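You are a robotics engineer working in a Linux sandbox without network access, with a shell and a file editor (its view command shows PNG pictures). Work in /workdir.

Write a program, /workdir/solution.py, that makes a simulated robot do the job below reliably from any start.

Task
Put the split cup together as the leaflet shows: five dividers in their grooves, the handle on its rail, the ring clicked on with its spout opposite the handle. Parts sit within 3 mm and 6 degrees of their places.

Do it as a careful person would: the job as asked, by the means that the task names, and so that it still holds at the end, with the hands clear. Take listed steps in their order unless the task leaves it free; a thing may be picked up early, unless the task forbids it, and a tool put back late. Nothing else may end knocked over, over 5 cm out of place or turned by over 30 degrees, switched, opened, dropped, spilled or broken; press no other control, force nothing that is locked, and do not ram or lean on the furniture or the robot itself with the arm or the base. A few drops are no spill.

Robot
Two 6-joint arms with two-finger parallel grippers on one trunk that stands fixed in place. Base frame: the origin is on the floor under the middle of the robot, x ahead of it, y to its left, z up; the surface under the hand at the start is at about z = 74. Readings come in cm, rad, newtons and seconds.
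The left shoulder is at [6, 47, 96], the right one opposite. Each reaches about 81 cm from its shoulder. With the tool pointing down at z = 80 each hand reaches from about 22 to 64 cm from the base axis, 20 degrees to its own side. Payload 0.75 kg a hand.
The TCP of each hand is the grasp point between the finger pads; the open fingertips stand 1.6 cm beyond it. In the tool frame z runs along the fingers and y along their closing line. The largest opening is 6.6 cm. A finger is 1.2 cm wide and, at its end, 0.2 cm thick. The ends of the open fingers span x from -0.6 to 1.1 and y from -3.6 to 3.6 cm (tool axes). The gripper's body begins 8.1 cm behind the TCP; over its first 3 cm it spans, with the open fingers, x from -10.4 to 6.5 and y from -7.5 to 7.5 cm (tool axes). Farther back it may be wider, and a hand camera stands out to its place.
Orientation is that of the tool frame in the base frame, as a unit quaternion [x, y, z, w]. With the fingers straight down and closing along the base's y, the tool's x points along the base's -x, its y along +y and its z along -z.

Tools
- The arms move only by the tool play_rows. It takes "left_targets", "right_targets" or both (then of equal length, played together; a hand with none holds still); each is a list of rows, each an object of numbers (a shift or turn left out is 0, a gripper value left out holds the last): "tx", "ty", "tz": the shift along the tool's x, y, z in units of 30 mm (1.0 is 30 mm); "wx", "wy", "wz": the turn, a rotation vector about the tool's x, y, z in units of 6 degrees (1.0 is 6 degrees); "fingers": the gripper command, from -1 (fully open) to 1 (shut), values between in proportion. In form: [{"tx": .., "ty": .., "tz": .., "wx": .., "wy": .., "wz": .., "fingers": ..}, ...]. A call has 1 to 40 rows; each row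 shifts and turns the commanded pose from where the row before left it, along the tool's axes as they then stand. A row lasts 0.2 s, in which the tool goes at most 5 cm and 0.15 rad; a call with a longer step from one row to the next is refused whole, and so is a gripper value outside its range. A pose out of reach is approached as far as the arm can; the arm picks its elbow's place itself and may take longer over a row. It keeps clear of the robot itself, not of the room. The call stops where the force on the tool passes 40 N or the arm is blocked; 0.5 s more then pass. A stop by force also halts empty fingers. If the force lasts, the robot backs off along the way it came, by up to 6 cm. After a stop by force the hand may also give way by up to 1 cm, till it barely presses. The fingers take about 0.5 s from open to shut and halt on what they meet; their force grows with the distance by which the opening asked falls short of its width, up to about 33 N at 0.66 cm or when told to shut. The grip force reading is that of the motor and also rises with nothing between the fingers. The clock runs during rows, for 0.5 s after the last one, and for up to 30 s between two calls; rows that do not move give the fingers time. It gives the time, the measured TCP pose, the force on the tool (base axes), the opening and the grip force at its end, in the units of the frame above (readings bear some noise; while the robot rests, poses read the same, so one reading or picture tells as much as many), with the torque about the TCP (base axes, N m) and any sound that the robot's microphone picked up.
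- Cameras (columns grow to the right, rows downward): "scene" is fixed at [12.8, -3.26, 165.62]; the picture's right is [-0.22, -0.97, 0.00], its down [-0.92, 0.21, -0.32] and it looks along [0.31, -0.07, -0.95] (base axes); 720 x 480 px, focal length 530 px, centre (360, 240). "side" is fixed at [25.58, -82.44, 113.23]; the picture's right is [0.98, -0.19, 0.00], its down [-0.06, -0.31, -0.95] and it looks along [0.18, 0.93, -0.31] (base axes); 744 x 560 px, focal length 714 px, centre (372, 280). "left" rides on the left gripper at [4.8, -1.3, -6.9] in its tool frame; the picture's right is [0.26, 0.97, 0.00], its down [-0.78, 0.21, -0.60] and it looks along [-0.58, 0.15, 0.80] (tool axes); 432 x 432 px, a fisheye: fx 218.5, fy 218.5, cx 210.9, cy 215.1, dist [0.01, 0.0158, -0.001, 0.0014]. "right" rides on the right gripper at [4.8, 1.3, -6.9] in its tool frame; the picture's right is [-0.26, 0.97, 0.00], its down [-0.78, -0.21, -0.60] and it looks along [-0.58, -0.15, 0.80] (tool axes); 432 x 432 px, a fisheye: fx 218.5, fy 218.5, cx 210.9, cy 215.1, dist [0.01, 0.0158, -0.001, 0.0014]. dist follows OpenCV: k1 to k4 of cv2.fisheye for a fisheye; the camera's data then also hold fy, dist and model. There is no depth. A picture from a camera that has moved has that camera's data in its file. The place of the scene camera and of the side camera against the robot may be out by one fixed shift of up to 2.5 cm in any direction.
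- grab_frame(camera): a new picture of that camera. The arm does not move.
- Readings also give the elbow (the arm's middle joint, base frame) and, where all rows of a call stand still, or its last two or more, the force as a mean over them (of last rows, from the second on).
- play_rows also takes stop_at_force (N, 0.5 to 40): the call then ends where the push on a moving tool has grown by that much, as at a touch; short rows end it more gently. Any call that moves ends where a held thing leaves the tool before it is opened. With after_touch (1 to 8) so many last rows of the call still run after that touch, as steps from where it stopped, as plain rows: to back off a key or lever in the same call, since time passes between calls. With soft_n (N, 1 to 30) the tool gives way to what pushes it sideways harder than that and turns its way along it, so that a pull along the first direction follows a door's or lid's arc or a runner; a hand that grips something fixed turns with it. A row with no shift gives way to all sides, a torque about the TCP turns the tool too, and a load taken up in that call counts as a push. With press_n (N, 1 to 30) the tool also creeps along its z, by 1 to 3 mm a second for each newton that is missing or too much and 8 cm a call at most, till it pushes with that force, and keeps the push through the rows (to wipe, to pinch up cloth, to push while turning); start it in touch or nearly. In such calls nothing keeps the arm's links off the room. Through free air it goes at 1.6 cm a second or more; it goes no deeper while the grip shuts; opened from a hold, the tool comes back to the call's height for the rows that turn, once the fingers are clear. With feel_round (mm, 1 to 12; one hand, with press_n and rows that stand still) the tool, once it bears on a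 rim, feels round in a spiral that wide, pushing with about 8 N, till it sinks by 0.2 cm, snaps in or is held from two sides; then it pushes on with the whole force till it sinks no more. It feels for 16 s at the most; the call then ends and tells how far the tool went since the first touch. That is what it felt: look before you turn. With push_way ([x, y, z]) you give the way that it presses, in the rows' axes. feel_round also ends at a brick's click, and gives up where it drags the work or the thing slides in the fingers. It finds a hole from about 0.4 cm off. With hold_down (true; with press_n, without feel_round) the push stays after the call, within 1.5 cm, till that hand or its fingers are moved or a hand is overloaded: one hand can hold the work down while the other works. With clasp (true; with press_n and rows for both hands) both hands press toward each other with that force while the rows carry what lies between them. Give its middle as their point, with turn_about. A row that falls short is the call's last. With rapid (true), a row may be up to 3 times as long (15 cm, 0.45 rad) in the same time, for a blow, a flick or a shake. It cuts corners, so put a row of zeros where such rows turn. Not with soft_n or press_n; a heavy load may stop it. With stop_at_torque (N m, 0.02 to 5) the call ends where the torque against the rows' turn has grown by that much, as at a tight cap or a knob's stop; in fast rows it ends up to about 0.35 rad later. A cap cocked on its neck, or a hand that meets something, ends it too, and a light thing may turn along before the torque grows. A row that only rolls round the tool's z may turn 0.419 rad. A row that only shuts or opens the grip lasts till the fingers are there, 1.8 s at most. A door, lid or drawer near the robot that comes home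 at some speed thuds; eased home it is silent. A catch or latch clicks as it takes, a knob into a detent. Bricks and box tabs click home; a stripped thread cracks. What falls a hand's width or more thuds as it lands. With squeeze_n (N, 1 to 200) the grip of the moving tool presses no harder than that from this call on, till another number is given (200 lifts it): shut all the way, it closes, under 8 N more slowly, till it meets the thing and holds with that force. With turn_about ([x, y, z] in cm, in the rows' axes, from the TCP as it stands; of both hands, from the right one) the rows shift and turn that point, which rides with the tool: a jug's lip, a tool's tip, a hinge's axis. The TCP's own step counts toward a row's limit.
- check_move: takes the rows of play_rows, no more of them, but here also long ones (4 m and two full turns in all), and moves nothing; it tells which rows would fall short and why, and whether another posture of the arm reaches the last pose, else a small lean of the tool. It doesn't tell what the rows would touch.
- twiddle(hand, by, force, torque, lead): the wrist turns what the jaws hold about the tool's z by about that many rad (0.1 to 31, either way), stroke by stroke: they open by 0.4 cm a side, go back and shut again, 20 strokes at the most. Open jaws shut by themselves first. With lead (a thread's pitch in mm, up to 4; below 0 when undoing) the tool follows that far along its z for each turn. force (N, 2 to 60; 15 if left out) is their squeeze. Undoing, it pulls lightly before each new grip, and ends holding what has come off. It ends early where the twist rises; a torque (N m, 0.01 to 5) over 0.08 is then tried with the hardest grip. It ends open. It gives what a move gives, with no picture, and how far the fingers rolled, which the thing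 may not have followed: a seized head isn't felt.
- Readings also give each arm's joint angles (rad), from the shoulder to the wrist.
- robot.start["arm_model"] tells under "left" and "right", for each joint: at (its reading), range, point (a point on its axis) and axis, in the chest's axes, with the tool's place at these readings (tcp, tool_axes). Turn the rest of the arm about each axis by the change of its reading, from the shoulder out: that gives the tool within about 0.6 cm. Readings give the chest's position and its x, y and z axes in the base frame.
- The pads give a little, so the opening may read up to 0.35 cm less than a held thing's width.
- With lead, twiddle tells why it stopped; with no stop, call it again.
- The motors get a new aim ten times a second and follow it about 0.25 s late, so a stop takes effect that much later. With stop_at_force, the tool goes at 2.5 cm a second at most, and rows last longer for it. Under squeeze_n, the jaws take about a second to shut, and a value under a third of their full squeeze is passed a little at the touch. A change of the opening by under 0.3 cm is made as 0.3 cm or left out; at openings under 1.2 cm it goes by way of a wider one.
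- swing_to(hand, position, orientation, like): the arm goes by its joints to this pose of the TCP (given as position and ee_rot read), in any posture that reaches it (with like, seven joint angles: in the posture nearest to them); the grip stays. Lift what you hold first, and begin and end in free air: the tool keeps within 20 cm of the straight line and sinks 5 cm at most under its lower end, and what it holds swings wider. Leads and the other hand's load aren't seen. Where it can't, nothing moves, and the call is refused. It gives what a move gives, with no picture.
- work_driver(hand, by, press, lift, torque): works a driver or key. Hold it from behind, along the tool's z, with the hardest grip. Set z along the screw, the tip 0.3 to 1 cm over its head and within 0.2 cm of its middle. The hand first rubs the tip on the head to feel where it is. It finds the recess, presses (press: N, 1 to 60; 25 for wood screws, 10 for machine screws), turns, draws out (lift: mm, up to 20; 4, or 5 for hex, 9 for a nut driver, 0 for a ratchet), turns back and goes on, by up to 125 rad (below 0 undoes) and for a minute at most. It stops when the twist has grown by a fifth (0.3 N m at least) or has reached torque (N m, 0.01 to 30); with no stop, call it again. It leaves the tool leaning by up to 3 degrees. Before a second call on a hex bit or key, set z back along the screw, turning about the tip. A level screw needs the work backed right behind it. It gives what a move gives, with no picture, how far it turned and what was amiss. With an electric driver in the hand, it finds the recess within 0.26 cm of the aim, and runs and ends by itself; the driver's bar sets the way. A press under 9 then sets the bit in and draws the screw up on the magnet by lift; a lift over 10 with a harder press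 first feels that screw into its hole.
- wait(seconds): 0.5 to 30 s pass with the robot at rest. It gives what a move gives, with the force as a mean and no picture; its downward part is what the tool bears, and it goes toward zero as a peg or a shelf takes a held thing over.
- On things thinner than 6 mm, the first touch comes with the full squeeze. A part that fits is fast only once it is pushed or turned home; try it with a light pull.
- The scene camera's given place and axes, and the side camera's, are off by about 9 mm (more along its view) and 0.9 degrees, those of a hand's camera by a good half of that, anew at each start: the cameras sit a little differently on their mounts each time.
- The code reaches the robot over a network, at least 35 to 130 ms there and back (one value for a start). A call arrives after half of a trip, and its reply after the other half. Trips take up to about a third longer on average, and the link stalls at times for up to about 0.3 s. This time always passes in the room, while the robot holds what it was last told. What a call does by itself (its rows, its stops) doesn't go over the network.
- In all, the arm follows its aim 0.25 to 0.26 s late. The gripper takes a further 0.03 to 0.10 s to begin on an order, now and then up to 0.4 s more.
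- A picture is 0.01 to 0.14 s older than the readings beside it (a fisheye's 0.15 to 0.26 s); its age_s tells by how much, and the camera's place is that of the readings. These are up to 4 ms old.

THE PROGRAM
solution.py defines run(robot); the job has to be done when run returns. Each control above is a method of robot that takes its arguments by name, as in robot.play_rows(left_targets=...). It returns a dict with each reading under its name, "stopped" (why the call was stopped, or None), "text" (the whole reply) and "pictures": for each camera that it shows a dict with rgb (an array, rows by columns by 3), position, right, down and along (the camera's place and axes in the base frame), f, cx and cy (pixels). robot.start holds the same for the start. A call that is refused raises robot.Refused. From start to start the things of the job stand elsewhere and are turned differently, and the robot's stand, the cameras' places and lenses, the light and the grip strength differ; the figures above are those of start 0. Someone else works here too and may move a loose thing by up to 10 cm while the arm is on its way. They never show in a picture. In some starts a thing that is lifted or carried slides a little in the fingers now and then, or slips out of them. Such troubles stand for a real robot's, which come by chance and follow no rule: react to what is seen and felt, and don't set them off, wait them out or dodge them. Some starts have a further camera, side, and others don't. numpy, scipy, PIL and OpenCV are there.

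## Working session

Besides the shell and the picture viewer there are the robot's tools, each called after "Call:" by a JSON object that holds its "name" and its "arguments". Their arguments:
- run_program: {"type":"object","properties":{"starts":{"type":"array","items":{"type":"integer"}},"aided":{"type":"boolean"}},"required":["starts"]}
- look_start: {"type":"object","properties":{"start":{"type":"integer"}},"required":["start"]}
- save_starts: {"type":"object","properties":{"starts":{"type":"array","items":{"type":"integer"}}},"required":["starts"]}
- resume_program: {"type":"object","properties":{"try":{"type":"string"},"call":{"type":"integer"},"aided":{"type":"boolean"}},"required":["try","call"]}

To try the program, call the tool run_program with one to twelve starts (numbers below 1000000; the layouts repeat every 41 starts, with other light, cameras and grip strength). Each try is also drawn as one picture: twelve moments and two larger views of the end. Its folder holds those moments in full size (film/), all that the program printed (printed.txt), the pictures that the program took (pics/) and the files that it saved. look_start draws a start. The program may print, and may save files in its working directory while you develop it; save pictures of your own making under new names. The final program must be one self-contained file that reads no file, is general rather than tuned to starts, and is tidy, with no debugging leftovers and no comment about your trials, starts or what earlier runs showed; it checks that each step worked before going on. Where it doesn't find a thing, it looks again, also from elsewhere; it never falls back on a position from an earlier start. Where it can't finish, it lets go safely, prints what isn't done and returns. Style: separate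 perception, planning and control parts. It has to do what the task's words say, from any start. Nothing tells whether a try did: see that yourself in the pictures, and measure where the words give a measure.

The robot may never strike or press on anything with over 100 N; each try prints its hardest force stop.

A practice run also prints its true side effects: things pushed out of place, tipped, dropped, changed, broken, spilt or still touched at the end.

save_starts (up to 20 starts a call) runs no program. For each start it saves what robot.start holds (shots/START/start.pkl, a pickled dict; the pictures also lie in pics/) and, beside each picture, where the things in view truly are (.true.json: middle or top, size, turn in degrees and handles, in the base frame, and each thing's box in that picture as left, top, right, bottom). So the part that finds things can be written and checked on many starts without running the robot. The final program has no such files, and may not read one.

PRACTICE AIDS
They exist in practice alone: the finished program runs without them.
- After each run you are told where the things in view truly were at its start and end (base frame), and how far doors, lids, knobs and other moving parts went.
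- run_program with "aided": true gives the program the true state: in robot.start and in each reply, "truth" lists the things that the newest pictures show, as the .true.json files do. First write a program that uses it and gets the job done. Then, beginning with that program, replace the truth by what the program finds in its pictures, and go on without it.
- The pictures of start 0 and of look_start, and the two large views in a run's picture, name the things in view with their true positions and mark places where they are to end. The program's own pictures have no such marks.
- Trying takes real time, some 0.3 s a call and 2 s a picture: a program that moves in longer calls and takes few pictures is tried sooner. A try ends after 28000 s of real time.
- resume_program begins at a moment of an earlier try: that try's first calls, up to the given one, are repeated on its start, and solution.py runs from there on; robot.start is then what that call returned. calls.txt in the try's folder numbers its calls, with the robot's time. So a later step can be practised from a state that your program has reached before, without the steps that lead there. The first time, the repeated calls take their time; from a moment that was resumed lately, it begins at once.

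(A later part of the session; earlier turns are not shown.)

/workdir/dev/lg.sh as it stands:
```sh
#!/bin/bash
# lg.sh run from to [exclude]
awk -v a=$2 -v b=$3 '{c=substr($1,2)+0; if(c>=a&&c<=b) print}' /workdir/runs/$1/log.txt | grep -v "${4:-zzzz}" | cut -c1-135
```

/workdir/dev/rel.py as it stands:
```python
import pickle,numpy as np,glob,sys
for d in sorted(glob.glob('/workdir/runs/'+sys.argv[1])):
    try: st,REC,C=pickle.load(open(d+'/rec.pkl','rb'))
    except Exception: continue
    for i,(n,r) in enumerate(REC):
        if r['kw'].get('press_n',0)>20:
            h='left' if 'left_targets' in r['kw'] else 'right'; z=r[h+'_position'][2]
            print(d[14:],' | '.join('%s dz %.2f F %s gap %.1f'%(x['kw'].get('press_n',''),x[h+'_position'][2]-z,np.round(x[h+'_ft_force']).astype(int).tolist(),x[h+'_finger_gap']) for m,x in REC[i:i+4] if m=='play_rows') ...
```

```bash
cd /workdir/dev; python3 rel.py '030*' | cut -c1-170 | head -5; ./lg.sh 030_start307843 95 130 "TRUTH" | cut -c1-130 | head -24;  ./lg.sh 030_start430971 0 200 "TRUTH.*divider" | cut -c1-130 | head -90
```

```text
030_start102627 26 dz 0.00 F [-4, -5, 28] gap 1.1 | 2 dz 0.01 F [-2, -3, 4] gap 1.1 |  dz 0.02 F [0, 1, 5] gap 2.6 |  dz 2.18 F [-1, 0, -3] gap 2.6
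030_start13683 26 dz 0.00 F [-5, -8, 25] gap 1.1 | 2 dz -0.01 F [-4, -5, 3] gap 1.1 |  dz -0.51 F [-2, -5, 1] gap 2.6 |  dz 2.35 F [-2, 0, -4] gap 2.6
030_start143670 26 dz 0.00 F [-2, -5, 27] gap 1.1 | 2 dz -0.01 F [0, 0, 5] gap 1.1 |  dz 0.01 F [-1, -1, 0] gap 2.6 |  dz 1.34 F [0, 0, -2] gap 2.6
030_start184712 26 dz 0.00 F [-3, -7, 28] gap 1.1 | 2 dz 0.00 F [0, 0, 4] gap 1.1 |  dz -0.22 F [1, 1, 1] gap 2.6 |  dz 1.56 F [0, 0, -4] gap 2.6
030_start20542 26 dz 0.00 F [0, -5, 27] gap 1.1 | 2 dz 0.06 F [0, -1, 4] gap 1.1 |  dz -0.07 F [1, 1, 2] gap 2.6 |  dz 1.40 F [-1, 0, -3] gap 2.6
c96 shut yellow divider 0.11 -0.04 <-0.12 0.03 0.05 | 0.0 -0.2 -0.1>
c101 grip yellow divider [sup 0.91 n 85] (2.31 0.03 6.39 yaw -179.8 lean 157.8) #26
c101 locate cup [sup 0.89 n 195] #27
c104 grip yellow divider [sup 0.91 n 84] (2.36 0.03 6.36 yaw -179.8 lean 157.4) #28
c104 locate cup [sup 0.84 n 193] #29
c108 grip yellow divider [sup 0.89 n 83] (2.37 0.03 6.35 yaw -179.9 lean 157.4) #30
c108 locate cup [sup 0.83 n 189] #31
c108 hover [0.04, 0.04, 0.07]
c111 grip yellow divider [sup 0.90 n 80] (2.40 0.02 6.36 yaw -179.8 lean 157.4) #32
c111 locate cup [sup 0.78 n 176] #33
c111 led -0.10 <-0.17 0.03 -0.16 | 0.3 0.2 -0.6> [0.2, 0.07, 0.15]
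c114 grip yellow divider [sup 0.88 n 67] (2.41 0.02 6.35 yaw -179.8 lean 157.3) #34
c114 locate cup [sup 0.75 n 166] #35
c114 entered 0.03 <-0.22 0.02 -0.02 | 0.2 0.1 -0.2> [0.22, 0.03, 0.02]
c115 down -0.04
c119 locate cup [sup 0.78 n 199] #36
c119 seated yellow divider [sup 1.00 n 24] <-0.00 -0.00 -0.00 | 0.0 0.0 -0.2>
c119 cup plan (42.00 -18.00 74.00 yaw 75.0 lean 0.0) right 0.65 21.90 22.28
c119 TROUBLE the yellow divider can't be brought to the cup
c120 cup plan (42.00 -18.00 74.00 yaw 75.0 lean 0.0) right 0.65 21.90 22.28
c120 TROUBLE the yellow divider can't be brought to the cup
c120 cup plan (42.00 -18.00 74.00 yaw 75.0 lean 0.0) right 0.65 21.90 22.28
c120 TROUBLE the yellow divider can't be brought to the cup
c120 cup plan (42.00 -18.00 74.00 yaw 75.0 lean 0.0) right 0.65 21.90 22.28
c3 mount left [sup 0.94 n 150]
c7 mount right [sup 0.98 n 170]
c9 spot cup [sup 0.99 n 207] (48.19 -16.31 74.02 yaw -45.0 lean 0.2)
c9 rack 0.78 0.75 (34.50 15.50 74.00 yaw -105.0 lean 0.0)
c9 spot ring [sup 0.18 n 38] (63.06 -29.47 74.02 yaw -131.1 lean 0.0)
c9 spot handle [sup 0.95 n 62] (31.21 -6.41 73.92 yaw 108.6 lean 0.1)
c10 spot ring [sup 0.79 n 158] (36.88 -41.44 74.14 yaw 15.3 lean 0.7)
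c13 locate ring [sup 0.95 n 318] #1
c16 locate handle [sup 0.88 n 91] #2
c20 rack 0.73 0.70 (31.75 14.75 74.00 yaw -102.0 lean 0.0)
c20 locate blue divider [sup 0.83 n 60] #3
c24 locate cup [sup 0.87 n 200] #4
c24 examine right 0.11 3.77 2.23
c24 cup plan (44.00 -18.00 74.00 yaw 0.0 lean 0.0) right 0.32 3.99 4.49
c27 locate cup [sup 0.87 n 227] #5
c27 examine right -1.33 3.48 1.45
c31 locate blue divider [sup 0.93 n 90] #6
c31 approach blue divider right 6.50 0.78
c35 rack 0.77 0.77 (31.50 14.50 74.00 yaw -105.0 lean 0.0)
c35 locate blue divider [sup 0.69 n 74] #7
c35 approach blue divider right 2.60 0.03
c37 shut blue divider 0.11 0.02 <-0.05 -0.06 0.11 | 0.2 -0.2 0.5>
c42 grip blue divider [sup 0.76 n 79] (3.39 -0.02 6.08 yaw 0.1 lean 149.9) #8
c42 locate cup [sup 0.89 n 187] #9
c45 grip blue divider [sup 0.75 n 78] (3.34 -0.03 6.08 yaw 0.1 lean 150.2) #10
c45 locate cup [sup 0.84 n 176] #11
c49 grip blue divider [sup 0.78 n 81] (3.31 -0.03 6.07 yaw 0.1 lean 150.4) #12
c49 locate cup [sup 0.86 n 181] #13
c49 hover [0.02, 0.03, 0.08]
c52 grip blue divider [sup 0.73 n 72] (3.28 -0.04 6.06 yaw 0.0 lean 150.7) #14
c52 locate cup [sup 0.82 n 176] #15
c52 led -0.00 <-0.01 -0.06 0.01 | -0.3 0.4 0.4> [0.02, 0.09, 0.05]
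c55    TRUTH split cup (45.7, -17.3, 78.2, -42.0, 0, 74.0, 82.5)
c55 grip blue divider [sup 0.78 n 66] (3.26 -0.04 5.99 yaw 0.1 lean 150.2) #16
c55 locate cup [sup 0.56 n 129] #17
c55 entered -0.03 <0.05 0.04 -0.01 | -0.5 -0.1 1.6> [0.06, 0.17, 0.02]
c56 down 0.14
c60    TRUTH split cup (45.8, -17.2, 78.2, -43.0, 0, 74.0, 82.5)
c60 locate cup [sup 0.58 n 156] #18
c60 seated blue divider [sup 1.00 n 28] <0.00 -0.02 -0.00 | 0.0 -0.0 0.0>
c64 rack 0.61 0.61 (31.75 14.75 74.00 yaw -105.0 lean 0.0)
c64 locate yellow divider [sup 0.62 n 50] #19
c64 approach yellow divider right 6.50 0.37
c69 rack 0.61 0.61 (31.75 14.50 74.00 yaw -105.0 lean 0.0)
c69 locate yellow divider [sup 0.70 n 70] #20
c69 approach yellow divider right 2.60 0.16
c71 shut yellow divider 0.11 0.09 <0.20 -0.12 0.14 | 0.1 0.2 0.4>
c76 grip yellow divider [sup 0.77 n 79] (4.34 -0.01 5.20 yaw 0.5 lean 141.4) #21
c76 locate cup [sup 0.87 n 178] #22
c79 grip yellow divider [sup 0.73 n 75] (4.33 -0.01 5.17 yaw 0.5 lean 141.5) #23
c79 locate cup [sup 0.85 n 190] #24
c85 grip yellow divider [sup 0.64 n 65] (4.31 -0.01 5.18 yaw 0.5 lean 141.8) #25
c85 locate cup [sup 0.79 n 184] #26
c85 hover [0.08, 0.01, 0.13]
c88 grip yellow divider [sup 0.67 n 66] (4.34 -0.00 5.18 yaw 0.5 lean 141.6) #27
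c88 locate cup [sup 0.64 n 155] #28
c88 led -0.09 <0.24 0.09 -0.16 | 0.3 -0.2 0.4> [0.27, 0.12, 0.14]
c91    TRUTH split cup (45.8, -17.3, 78.2, -44.0, 0, 74.0, 82.5)
c91 grip yellow divider [sup 0.68 n 69] (4.35 -0.00 5.18 yaw 0.5 lean 141.5) #29
c91 locate cup [sup 0.66 n 158] #30
c91 led -0.12 <0.14 0.09 -0.14 | 0.4 -0.2 0.2> [0.16, 0.1, 0.14]
c94    TRUTH split cup (45.9, -17.5, 78.2, -43.0, 0, 74.0, 82.5)
c94 grip yellow divider [sup 0.57 n 46] (4.34 -0.00 5.17 yaw 0.5 lean 141.3) #31
c94 locate cup [sup 0.48 n 117] #32
c94 TROUBLE the cup isn't where it was
c97 spot cup [sup 0.99 n 234] (48.50 -16.60 74.02 yaw -44.4 lean 0.1)
c97 rack 0.83 0.81 (34.50 15.50 74.00 yaw -108.0 lean 0.0)
c97 spot ring [sup 0.21 n 43] (63.04 -29.41 74.02 yaw -132.4 lean 0.0)
c97 spot handle [sup 0.97 n 63] (31.21 -6.41 73.92 yaw 108.8 lean 0.1)
c98 spot cup [sup 0.99 n 234] (48.50 -16.60 74.01 yaw -45.3 lean 0.1)
c101 locate cup [sup 0.71 n 138] #33
c101 examine left -1.00 2.92 0.35
c104 locate cup [sup 0.79 n 230] #34
c104 examine left 0.10 5.61 0.74
c107 locate cup [sup 0.76 n 224] #35
c107 examine left 1.00 7.96 1.10
c111 grip yellow divider [sup 0.62 n 65] (4.37 -0.00 5.17 yaw 0.5 lean 141.1) #36
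c111 locate cup [sup 0.93 n 179] #37
c114 grip yellow divider [sup 0.64 n 66] (4.36 -0.00 5.17 yaw 0.5 lean 141.2) #38
c114 locate cup [sup 0.80 n 177] #39
c120 grip yellow divider [sup 0.62 n 65] (4.35 -0.00 5.18 yaw 0.5 lean 141.2) #40
c120 locate cup [sup 0.77 n 172] #41
c120 hover [0.12, 0.05, 0.05]
c123    TRUTH split cup (46.0, -17.5, 78.2, -43.0, 0, 74.0, 82.5)
c123 grip yellow divider [sup 0.60 n 61] (4.37 -0.00 5.17 yaw 0.5 lean 141.1) #42
c123 locate cup [sup 0.62 n 153] #43
c123 led -0.11 <0.25 0.05 -0.15 | 0.4 -0.2 0.2> [0.27, 0.07, 0.13]
c126    TRUTH split cup (46.2, -17.6, 78.2, -44.0, 0, 74.0, 82.5)
c126 grip yellow divider [sup 0.63 n 61] (4.37 -0.00 5.16 yaw 0.5 lean 141.1) #44
c126 locate cup [sup 0.55 n 135] #45
```

View /workdir/runs/030_start430971/film.png

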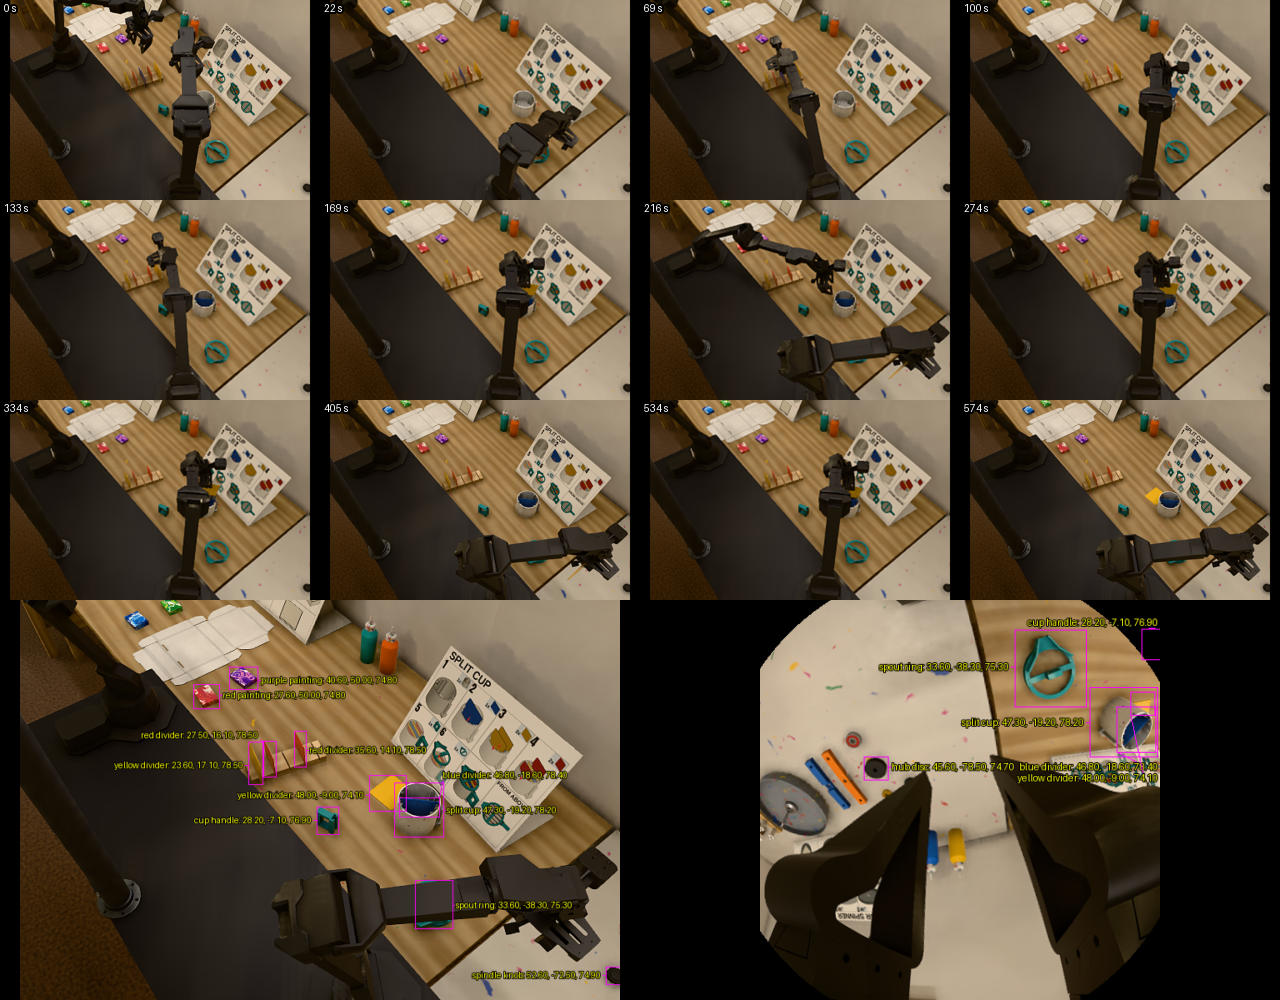

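```bash
cd /workdir/runs/030_start430971; python3 -c "
import cv2,numpy as np
ims=[cv2.resize(cv2.imread('v%03d.jpg'%i)[60:660,130:730],(600,600)) for i in (17,18,26,30,31,32)]
cv2.imwrite('/workdir/view/a.png',np.vstack([np.hstack(ims[:3]),np.hstack(ims[3:])]))"; sed -n 110,425p /workdir/src/20*
```

```text
    pixels = pixels.astype(np.float32)
    return cv2.remap(image, pixels[..., 0], pixels[..., 1], cv2.INTER_CUBIC, borderMode=cv2.BORDER_REPLICATE)


@dataclass
class Traces:
    """Points on lines of a shape, as the picture would show them."""
    points: np.ndarray
    pixels: np.ndarray
    normals: np.ndarray

    def __getitem__(self, chosen):
        return Traces(self.points[chosen], self.pixels[chosen], self.normals[chosen])

    def __len__(self):
        return len(self.points)

    def across(self, offsets):
        """Pixels at these distances across each line."""
        return self.pixels[:, None] + np.atleast_2d(offsets)[..., None] * self.normals[:, None]


def trace(picture, shape, pose, points, tangents, margin=3.0):
    """The points of a shape that nothing hides; its pose is given in the camera's frame."""
    spots = apply(pose, points)
    pixels = picture.project(spots)
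    along = picture.project(apply(pose, points + 0.01 * tangents)) - pixels
    lines = Traces(points, pixels, unit(along[:, ::-1]) * [1, -1])
    end_on = norm(along) < 0.0012 * picture.focal[0] / norm(spots)
    lines = lines[picture.inside(pixels) & ~end_on & (shape.depth(pose, unit(spots)) > norm(spots) - 0.08)]
    free = picture.nearest_blocker(picture.rays(lines.across([-margin, 0, margin]))).min(1)
    return lines[free > norm(apply(pose, lines.points)) - 0.1]


def outline(picture, shape, pose):
    """The visible outline of a shape, thinned where its points crowd, with normals that point out of it."""
    lines = trace(picture, shape, pose, shape.points, shape.tangents)
    covered = np.isfinite(shape.depth(pose, picture.rays(lines.across([-2.5, -0.3, 0.3, 2.5]))))
    ahead, behind = ~covered[:, 2:].any(1), ~covered[:, :2].any(1)
    lines.normals[behind] *= -1
    lines = lines[ahead != behind]
    return lines[np.unique(np.round(lines.pixels / 2), axis=0, return_index=True)[1]]


@dataclass
class Cues:
    """For each traced point, places across its line where the picture shows such a line."""
    lines: Traces
    offsets: np.ndarray
    scores: np.ndarray
    noise: float = 1.0


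SCAN_STEP = 0.5


def scan_offsets(reach):
    return np.arange(-reach - SCAN_STEP, reach + 1.5 * SCAN_STEP, SCAN_STEP)


def peaks(lines, offsets, response, score, noise=1.0):
    """The local maxima of a response across each line, to a fraction of a pixel."""
    before, here, after = response[:, :-2], response[:, 1:-1], response[:, 2:]
    is_peak = (here > before) & (here >= after)
    fraction = 0.5 * (before - after) / np.minimum(before - 2 * here + after, -1e-9)
    return Cues(lines, offsets[1:-1] + SCAN_STEP * fraction.clip(-1, 1), is_peak * score[:, 1:-1], noise)


def outline_cues(picture, shape, pose, reach):
    """Places where the shape's colour ends; the glossy parts fade where they are seen aslant."""
    lines = outline(picture, shape, pose)
    if not len(lines):
        return []
    offsets, colours = scan_offsets(reach), [shape.colour] + ["faded " + shape.colour] * (shape.colour != "black")
    change = norm(sample(picture.rgb, lines.across(offsets + 0.6)) - sample(picture.rgb, lines.across(offsets - 0.6)))
    ending = np.max([sample(likeness, lines.across(offsets - 1.4)) - sample(likeness, lines.across(offsets + 1.8))
                     for likeness in map(picture.likeness, colours)], axis=0)
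    return [peaks(lines, offsets, change, soft_step(ending, 0.25, 0.15) * change / (change + 8))]


def rim_cues(picture, pose, reach):
    """Places where the cup's bright rim ends, on its outside and on its inside."""
    offsets, pale, found = scan_offsets(reach), picture.likeness("pale"), []
    for radius, outward in ((CUP_RADIUS, 1.01), (CUP_BORE, 0.99)):
        lines = trace(picture, CUP, pose, *circle(radius, CUP_HEIGHT, 0.3))
        if len(lines):
            away = picture.project(apply(pose, lines.points * [outward, outward, 1])) - lines.pixels
            lines.normals *= np.sign((away * lines.normals).sum(1))[:, None]
            drop = sample(pale, lines.across(offsets - 0.6)) - sample(pale, lines.across(offsets + 0.6))
            on_rim = sample(picture.likeness("rim"), lines.across(offsets - 1.2))
            found.append(peaks(lines, offsets, drop, on_rim * drop.clip(0) / (np.abs(drop) + 10)))
    return found


def groove_points(grooves):
    return np.array([(end * RIB_END[colour], side * GROOVE_OFFSET[colour], z)
                     for colour, side in grooves for end in BOTH for z in np.arange(3.0, 7.5, 0.4)]).reshape(-1, 3)


def faces_camera(points, pose):
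    """Which groove points the camera sees from the front; only there does a groove show as a dark line."""
    toward = inverse(pose)[:3, 3] - points
    ahead = -toward[:, 0] * np.sign(points[:, 0])
    return ahead > np.maximum(1.3 * np.abs(toward[:, 1]), 0.2 * toward[:, 2])


def groove_depth(picture, middles, ribs):
    """How clearly the picture shows a dark line between two light ribs that have dark gaps beside them."""
    def shade(steps):
        return np.mean([np.log(sample(picture.likeness("pale"), middles + step * ribs) + 20) for step in steps], axis=0)

    return shade(BOTH) - np.maximum(shade([0]), shade([-2.6, 2.6]))


def groove_cues(picture, pose, reach, grooves):
    points = groove_points(grooves)
    points = points[faces_camera(points, pose)]
    lines = trace(picture, CUP, pose, points, np.tile(Z, (len(points), 1)))
    if not len(lines):
        return []
    offsets = scan_offsets(reach)
    rib = ((picture.project(apply(pose, lines.points + 0.27 * Y)) - lines.pixels) * lines.normals).sum(1)
    depth = groove_depth(picture, lines.across(offsets), (rib[:, None] * lines.normals)[:, None])
    return [peaks(lines, offsets, depth, depth.clip(0) / (np.abs(depth) + 0.05), noise=1.5)]


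def top_cues(picture, shape, pose, reach):
    """Places where a divider's top edge shows as a vivid line; its faces only mirror what is round them."""
    along = np.arange(0.15, RIB_END[shape.colour], 0.3)
    points = np.array([(end * x, 0, DIVIDER_HEIGHT) for x in along for end in BOTH])
    lines = trace(picture, shape, pose, points, np.tile(X, (len(points), 1)))
    if not len(lines):
        return []
    offsets, vivid = scan_offsets(reach), picture.likeness("vivid")
    half = np.abs(((picture.project(apply(pose, lines.points + DIVIDER_THICKNESS / 2 * Y)) - lines.pixels) * lines.normals).sum(1))
    before, here, after = (sample(vivid, lines.across(offsets + side * (half[:, None] + 1.5))) for side in (-1, 0, 1))
    ridge = here - (before + after) / 2
    coloured = sample(picture.likeness(shape.colour), lines.across(offsets))
    return [peaks(lines, offsets, ridge, soft_step(coloured, 0.35, 0.15) * ridge.clip(0) / (np.abs(ridge) + 5))]


def part_cues(picture, shape, pose, reach):
    """Lines of a part that sits in the cup."""
    return (top_cues if shape in DIVIDERS.values() else outline_cues)(picture, shape, pose, reach)


def cup_cues(picture, pose, reach, empty_grooves, parts):
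    """The cup's rim, its empty grooves and the parts that it holds."""
    others = picture.blockers
    placed = [(shape, pose @ seat) for shape, seat in parts]
    picture.blockers = others + placed
    found = rim_cues(picture, pose, reach) + groove_cues(picture, pose, reach, empty_grooves)
    for index, (shape, seat) in enumerate(parts):
        picture.blockers = others + [(CUP, pose)] + placed[:index] + placed[index + 1:]
        for cues in part_cues(picture, shape, pose @ seat, reach):
            cues.lines.points, cues.noise = apply(seat, cues.lines.points), 1.5
            found.append(cues)
    picture.blockers = others
    return found


CUP_WALL = Shape("white", CUP.solids[:1])
CUP_YAWS = np.arange(360) * DEG


def cup_yaw_votes(picture, pose, empty_grooves, parts):
    """The evidence for each further turn of a cup whose rim is known."""
    turns = np.array([pose @ turn(Z, yaw) for yaw in CUP_YAWS])

    def seen(points):
        spots = np.asarray(points) @ turns[:, :3, :3].transpose(0, 2, 1) + turns[:, None, :3, 3]
        pixels, rays = picture.project(spots), unit(spots)
        free = np.minimum(CUP_WALL.depth(pose, rays), picture.nearest_blocker(rays)) > norm(spots) - 0.1
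        return pixels, free & picture.inside(pixels)

    votes = np.zeros(len(CUP_YAWS))
    if empty_grooves:
        points = groove_points(empty_grooves)
        pixels, visible = seen(points)
        visible &= np.array([faces_camera(points, turned) for turned in turns])
        depth = groove_depth(picture, pixels, seen(points + 0.27 * Y)[0] - pixels)
        votes += (np.tanh(depth / 0.1) * visible).sum(1) / 20
    for shape, seat in parts:
        if shape is not RING:
            top = apply(seat, shape.filling([shape.high[2] - 0.1], 0.5))
            pixels, visible = seen(top)
            votes += 2 * ((sample(picture.likeness(shape.colour), pixels) - 0.3) * visible).mean(1)
    rail = [(x, y, 1.2) for x in (6.05, 6.25) for y in np.arange(-1, 1.1, 0.25)]
    rail += [(5.8, y, z) for y in np.arange(-0.6, 0.7, 0.2) for z in (4.0, 5.5, 7.0)]
    pixels, visible = seen(rail)
    unlike_wood = sample(picture.likeness("not wood"), pixels) * visible
    beside = np.maximum(np.roll(unlike_wood, 25, 0), np.roll(unlike_wood, -25, 0))
    visible &= np.roll(visible, 25, 0) & np.roll(visible, -25, 0)
    return votes + 3 * ((unlike_wood - beside - 0.1) * visible).mean(1)


def lead_of(votes):
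    """How far the best turn is ahead of all turns that aren't near it."""
    ranked = np.roll(votes, -votes.argmax())
    return ranked[0] - ranked[8:-7].max()


def candidates(picture, marks, centre, radius, yaws, count=1, allowed=None):
    """Upright poses on the table, best first, at which a thing's marks fall on their colours.

    marks: pairs of a colour and points, at a few heights, in the thing's frame.
    allowed: tells for points of the table whether the thing may stand there.
    """
    cell = 0.25
    pad = int(max(norm(points[:, :2]).max() for _, points in marks) / cell) + 2
    size = 2 * int(radius / cell) + 1
    steps = cell * (np.arange(size + 2 * pad) - size // 2 - pad)
    ground = np.stack(np.meshgrid(steps + centre[0], steps + centre[1], [TABLE], indexing="ij"), -1)[:, :, 0]
    layers = {}
    for colour, height in {(colour, z) for colour, points in marks for z in points[:, 2]}:
        pixels = picture.project(apply(inverse(picture.pose), ground + height * Z))
        shown = np.maximum(picture.likeness(colour), 0.3 * picture.likeness("black"))
        layer = np.where(picture.inside(pixels), sample(shown, pixels), np.float32(0.25))
        layers[colour, height] = cv2.GaussianBlur(layer + cv2.dilate(layer, np.ones((3, 3))), (0, 0), 0.8) / 2
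    scores = np.zeros((len(yaws), size, size), np.float32)
    for score, yaw in zip(scores, yaws):
        for colour, points in marks:
            for (i, j), height in zip(np.rint(apply(turn(Z, yaw), points)[:, :2] / cell).astype(int) + pad, points[:, 2]):
                score += layers[colour, height][i:i + size, j:j + size]
    scores /= sum(len(points) for _, points in marks)
    if allowed:
        scores *= allowed(ground[pad:-pad, pad:-pad])
    found = []
    for _ in range(count):
        k, i, j = np.unravel_index(scores.argmax(), scores.shape)
        found.append((float(scores[k, i, j]), upright(*ground[i + pad, j + pad], yaws[k])))
        scores[np.abs(wrap(yaws - yaws[k])) < 35 * DEG, max(i - 10, 0):i + 11, max(j - 10, 0):j + 11] = 0
    return found


CUP_MARKS = [("rim", circle((CUP_RADIUS + CUP_BORE) / 2, CUP_HEIGHT, 0.4)[0])]
HANDLE_MARKS = [("teal", HANDLE.filling([0.3, 2.0, 3.7, 5.5], 0.48)), ("not teal", circle(4.6, 3.0, 1.0)[0])]
RING_MARKS = [("teal", RING.filling([1.02, 1.5], 0.55))]
LEAFLET_MARKS = [
    ("not wood", np.array([(x, -9.65 + 0.53 * z, z) for z in (0.8, 4, 8, 12) for x in np.linspace(-20.2, 20.2, 12)])),
    ("wood", np.array([(x, -10.6, 0) for x in np.linspace(-20, 20, 24)]
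                      + [(22.2 * side, y, 0) for side in BOTH for y in np.arange(-10, -6, 0.5)]))]


def rack_marks(slots):
    return [(colour, DIVIDERS[colour].filling([4.0, 6.0, 7.6], 1.0) + (0, RACK_PITCH * slot, RACK_FLOOR))
            for colour, slot in slots]


def table_outline(picture):
    """The convex patch of the table that the picture shows."""
    wood = cv2.morphologyEx((picture.likeness("wood") > 0.5).astype(np.uint8), cv2.MORPH_OPEN, np.ones((7, 7)))
    patches = cv2.findContours(wood, cv2.RETR_EXTERNAL, cv2.CHAIN_APPROX_SIMPLE)[0]
    spots = picture.on_level(max(patches, key=cv2.contourArea)[:, 0].astype(float), TABLE)
    return Convex(np.vstack([spots - 100 * Z, spots + 100 * Z]))


@dataclass
class Fit:
    """A shape's pose in the camera's frame, and how well the picture bears it out."""
    pose: np.ndarray
    information: np.ndarray     # inverse covariance of a twist about the pivot, from the picture alone
    support: float              # share of the expected lines that were found
    count: int                  # number of points found

    def merit(self):
        return self.support * self.count / (self.count + 10)

    def is_sound(self):
        return self.support > 0.55 and self.count >= 25


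def fit(picture, shape, guess, slack, reach=8.0, cues=None, prior=None):
    """Moves a shape from a guess till its lines lie on the picture's.

    slack: the standard deviations of the prior pose (the guess, unless given), as a twist about the pivot.
    """
    pivot, pose = shift(*shape.pivot), guess
    prior = guess if prior is None else prior
    stiffness = np.diag(np.asarray(slack, float) ** -2.0)
    result = Fit(guess, np.zeros((6, 6)), 0.0, 0)
    for stage_reach in [r for r in (reach, reach / 2) if r > 3] + [3.0, 2.0]:
        found = cues(picture, pose, stage_reach) if cues else outline_cues(picture, shape, pose, stage_reach)
        if not found:
            return result
        points, pixels, normals = (np.vstack([getattr(c.lines, key) for c in found])
                                   for key in ("points", "pixels", "normals"))
        offsets, scores = np.vstack([c.offsets for c in found]), np.vstack([c.scores for c in found])
        noise = np.concatenate([np.full(len(c.lines), c.noise) for c in found])
        rows = np.arange(len(points))

        def across(trial):
            return ((picture.project(apply(trial, points)) - pixels) * normals).sum(1)

        for spread in np.geomspace(stage_reach * 0.7, max(0.6, stage_reach / 6), 6):
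            now = across(pose)
            rating = scores * np.exp(-0.25 * ((offsets - now[:, None]) / spread) ** 2)
            best = rating.argmax(1)
            error = offsets[rows, best] - now
            weight = scores[rows, best] / (1 + (error / spread) ** 2) ** 2 / noise ** 2
            slope = np.stack([across(pose @ pivot @ from_twist(1e-4 * axis) @ inverse(pivot)) - now
                              for axis in np.eye(6)], 1) / 1e-4
            information = slope.T @ (slope * weight[:, None]) / (2 * spread) ** 2
            pull = slope.T @ (weight * error) / (2 * spread) ** 2
            strain = to_twist(inverse(prior @ pivot) @ pose @ pivot)
            step = np.linalg.solve(information + stiffness, pull - stiffness @ strain)
            pose = pose @ pivot @ from_twist(step) @ inverse(pivot)
        hits = (scores[rows, best] > 0.2) & (np.abs(error) < 1.2)
        result = Fit(pose, information, float(np.average(hits, weights=noise ** -2)), int(hits.sum()))
    return result
```

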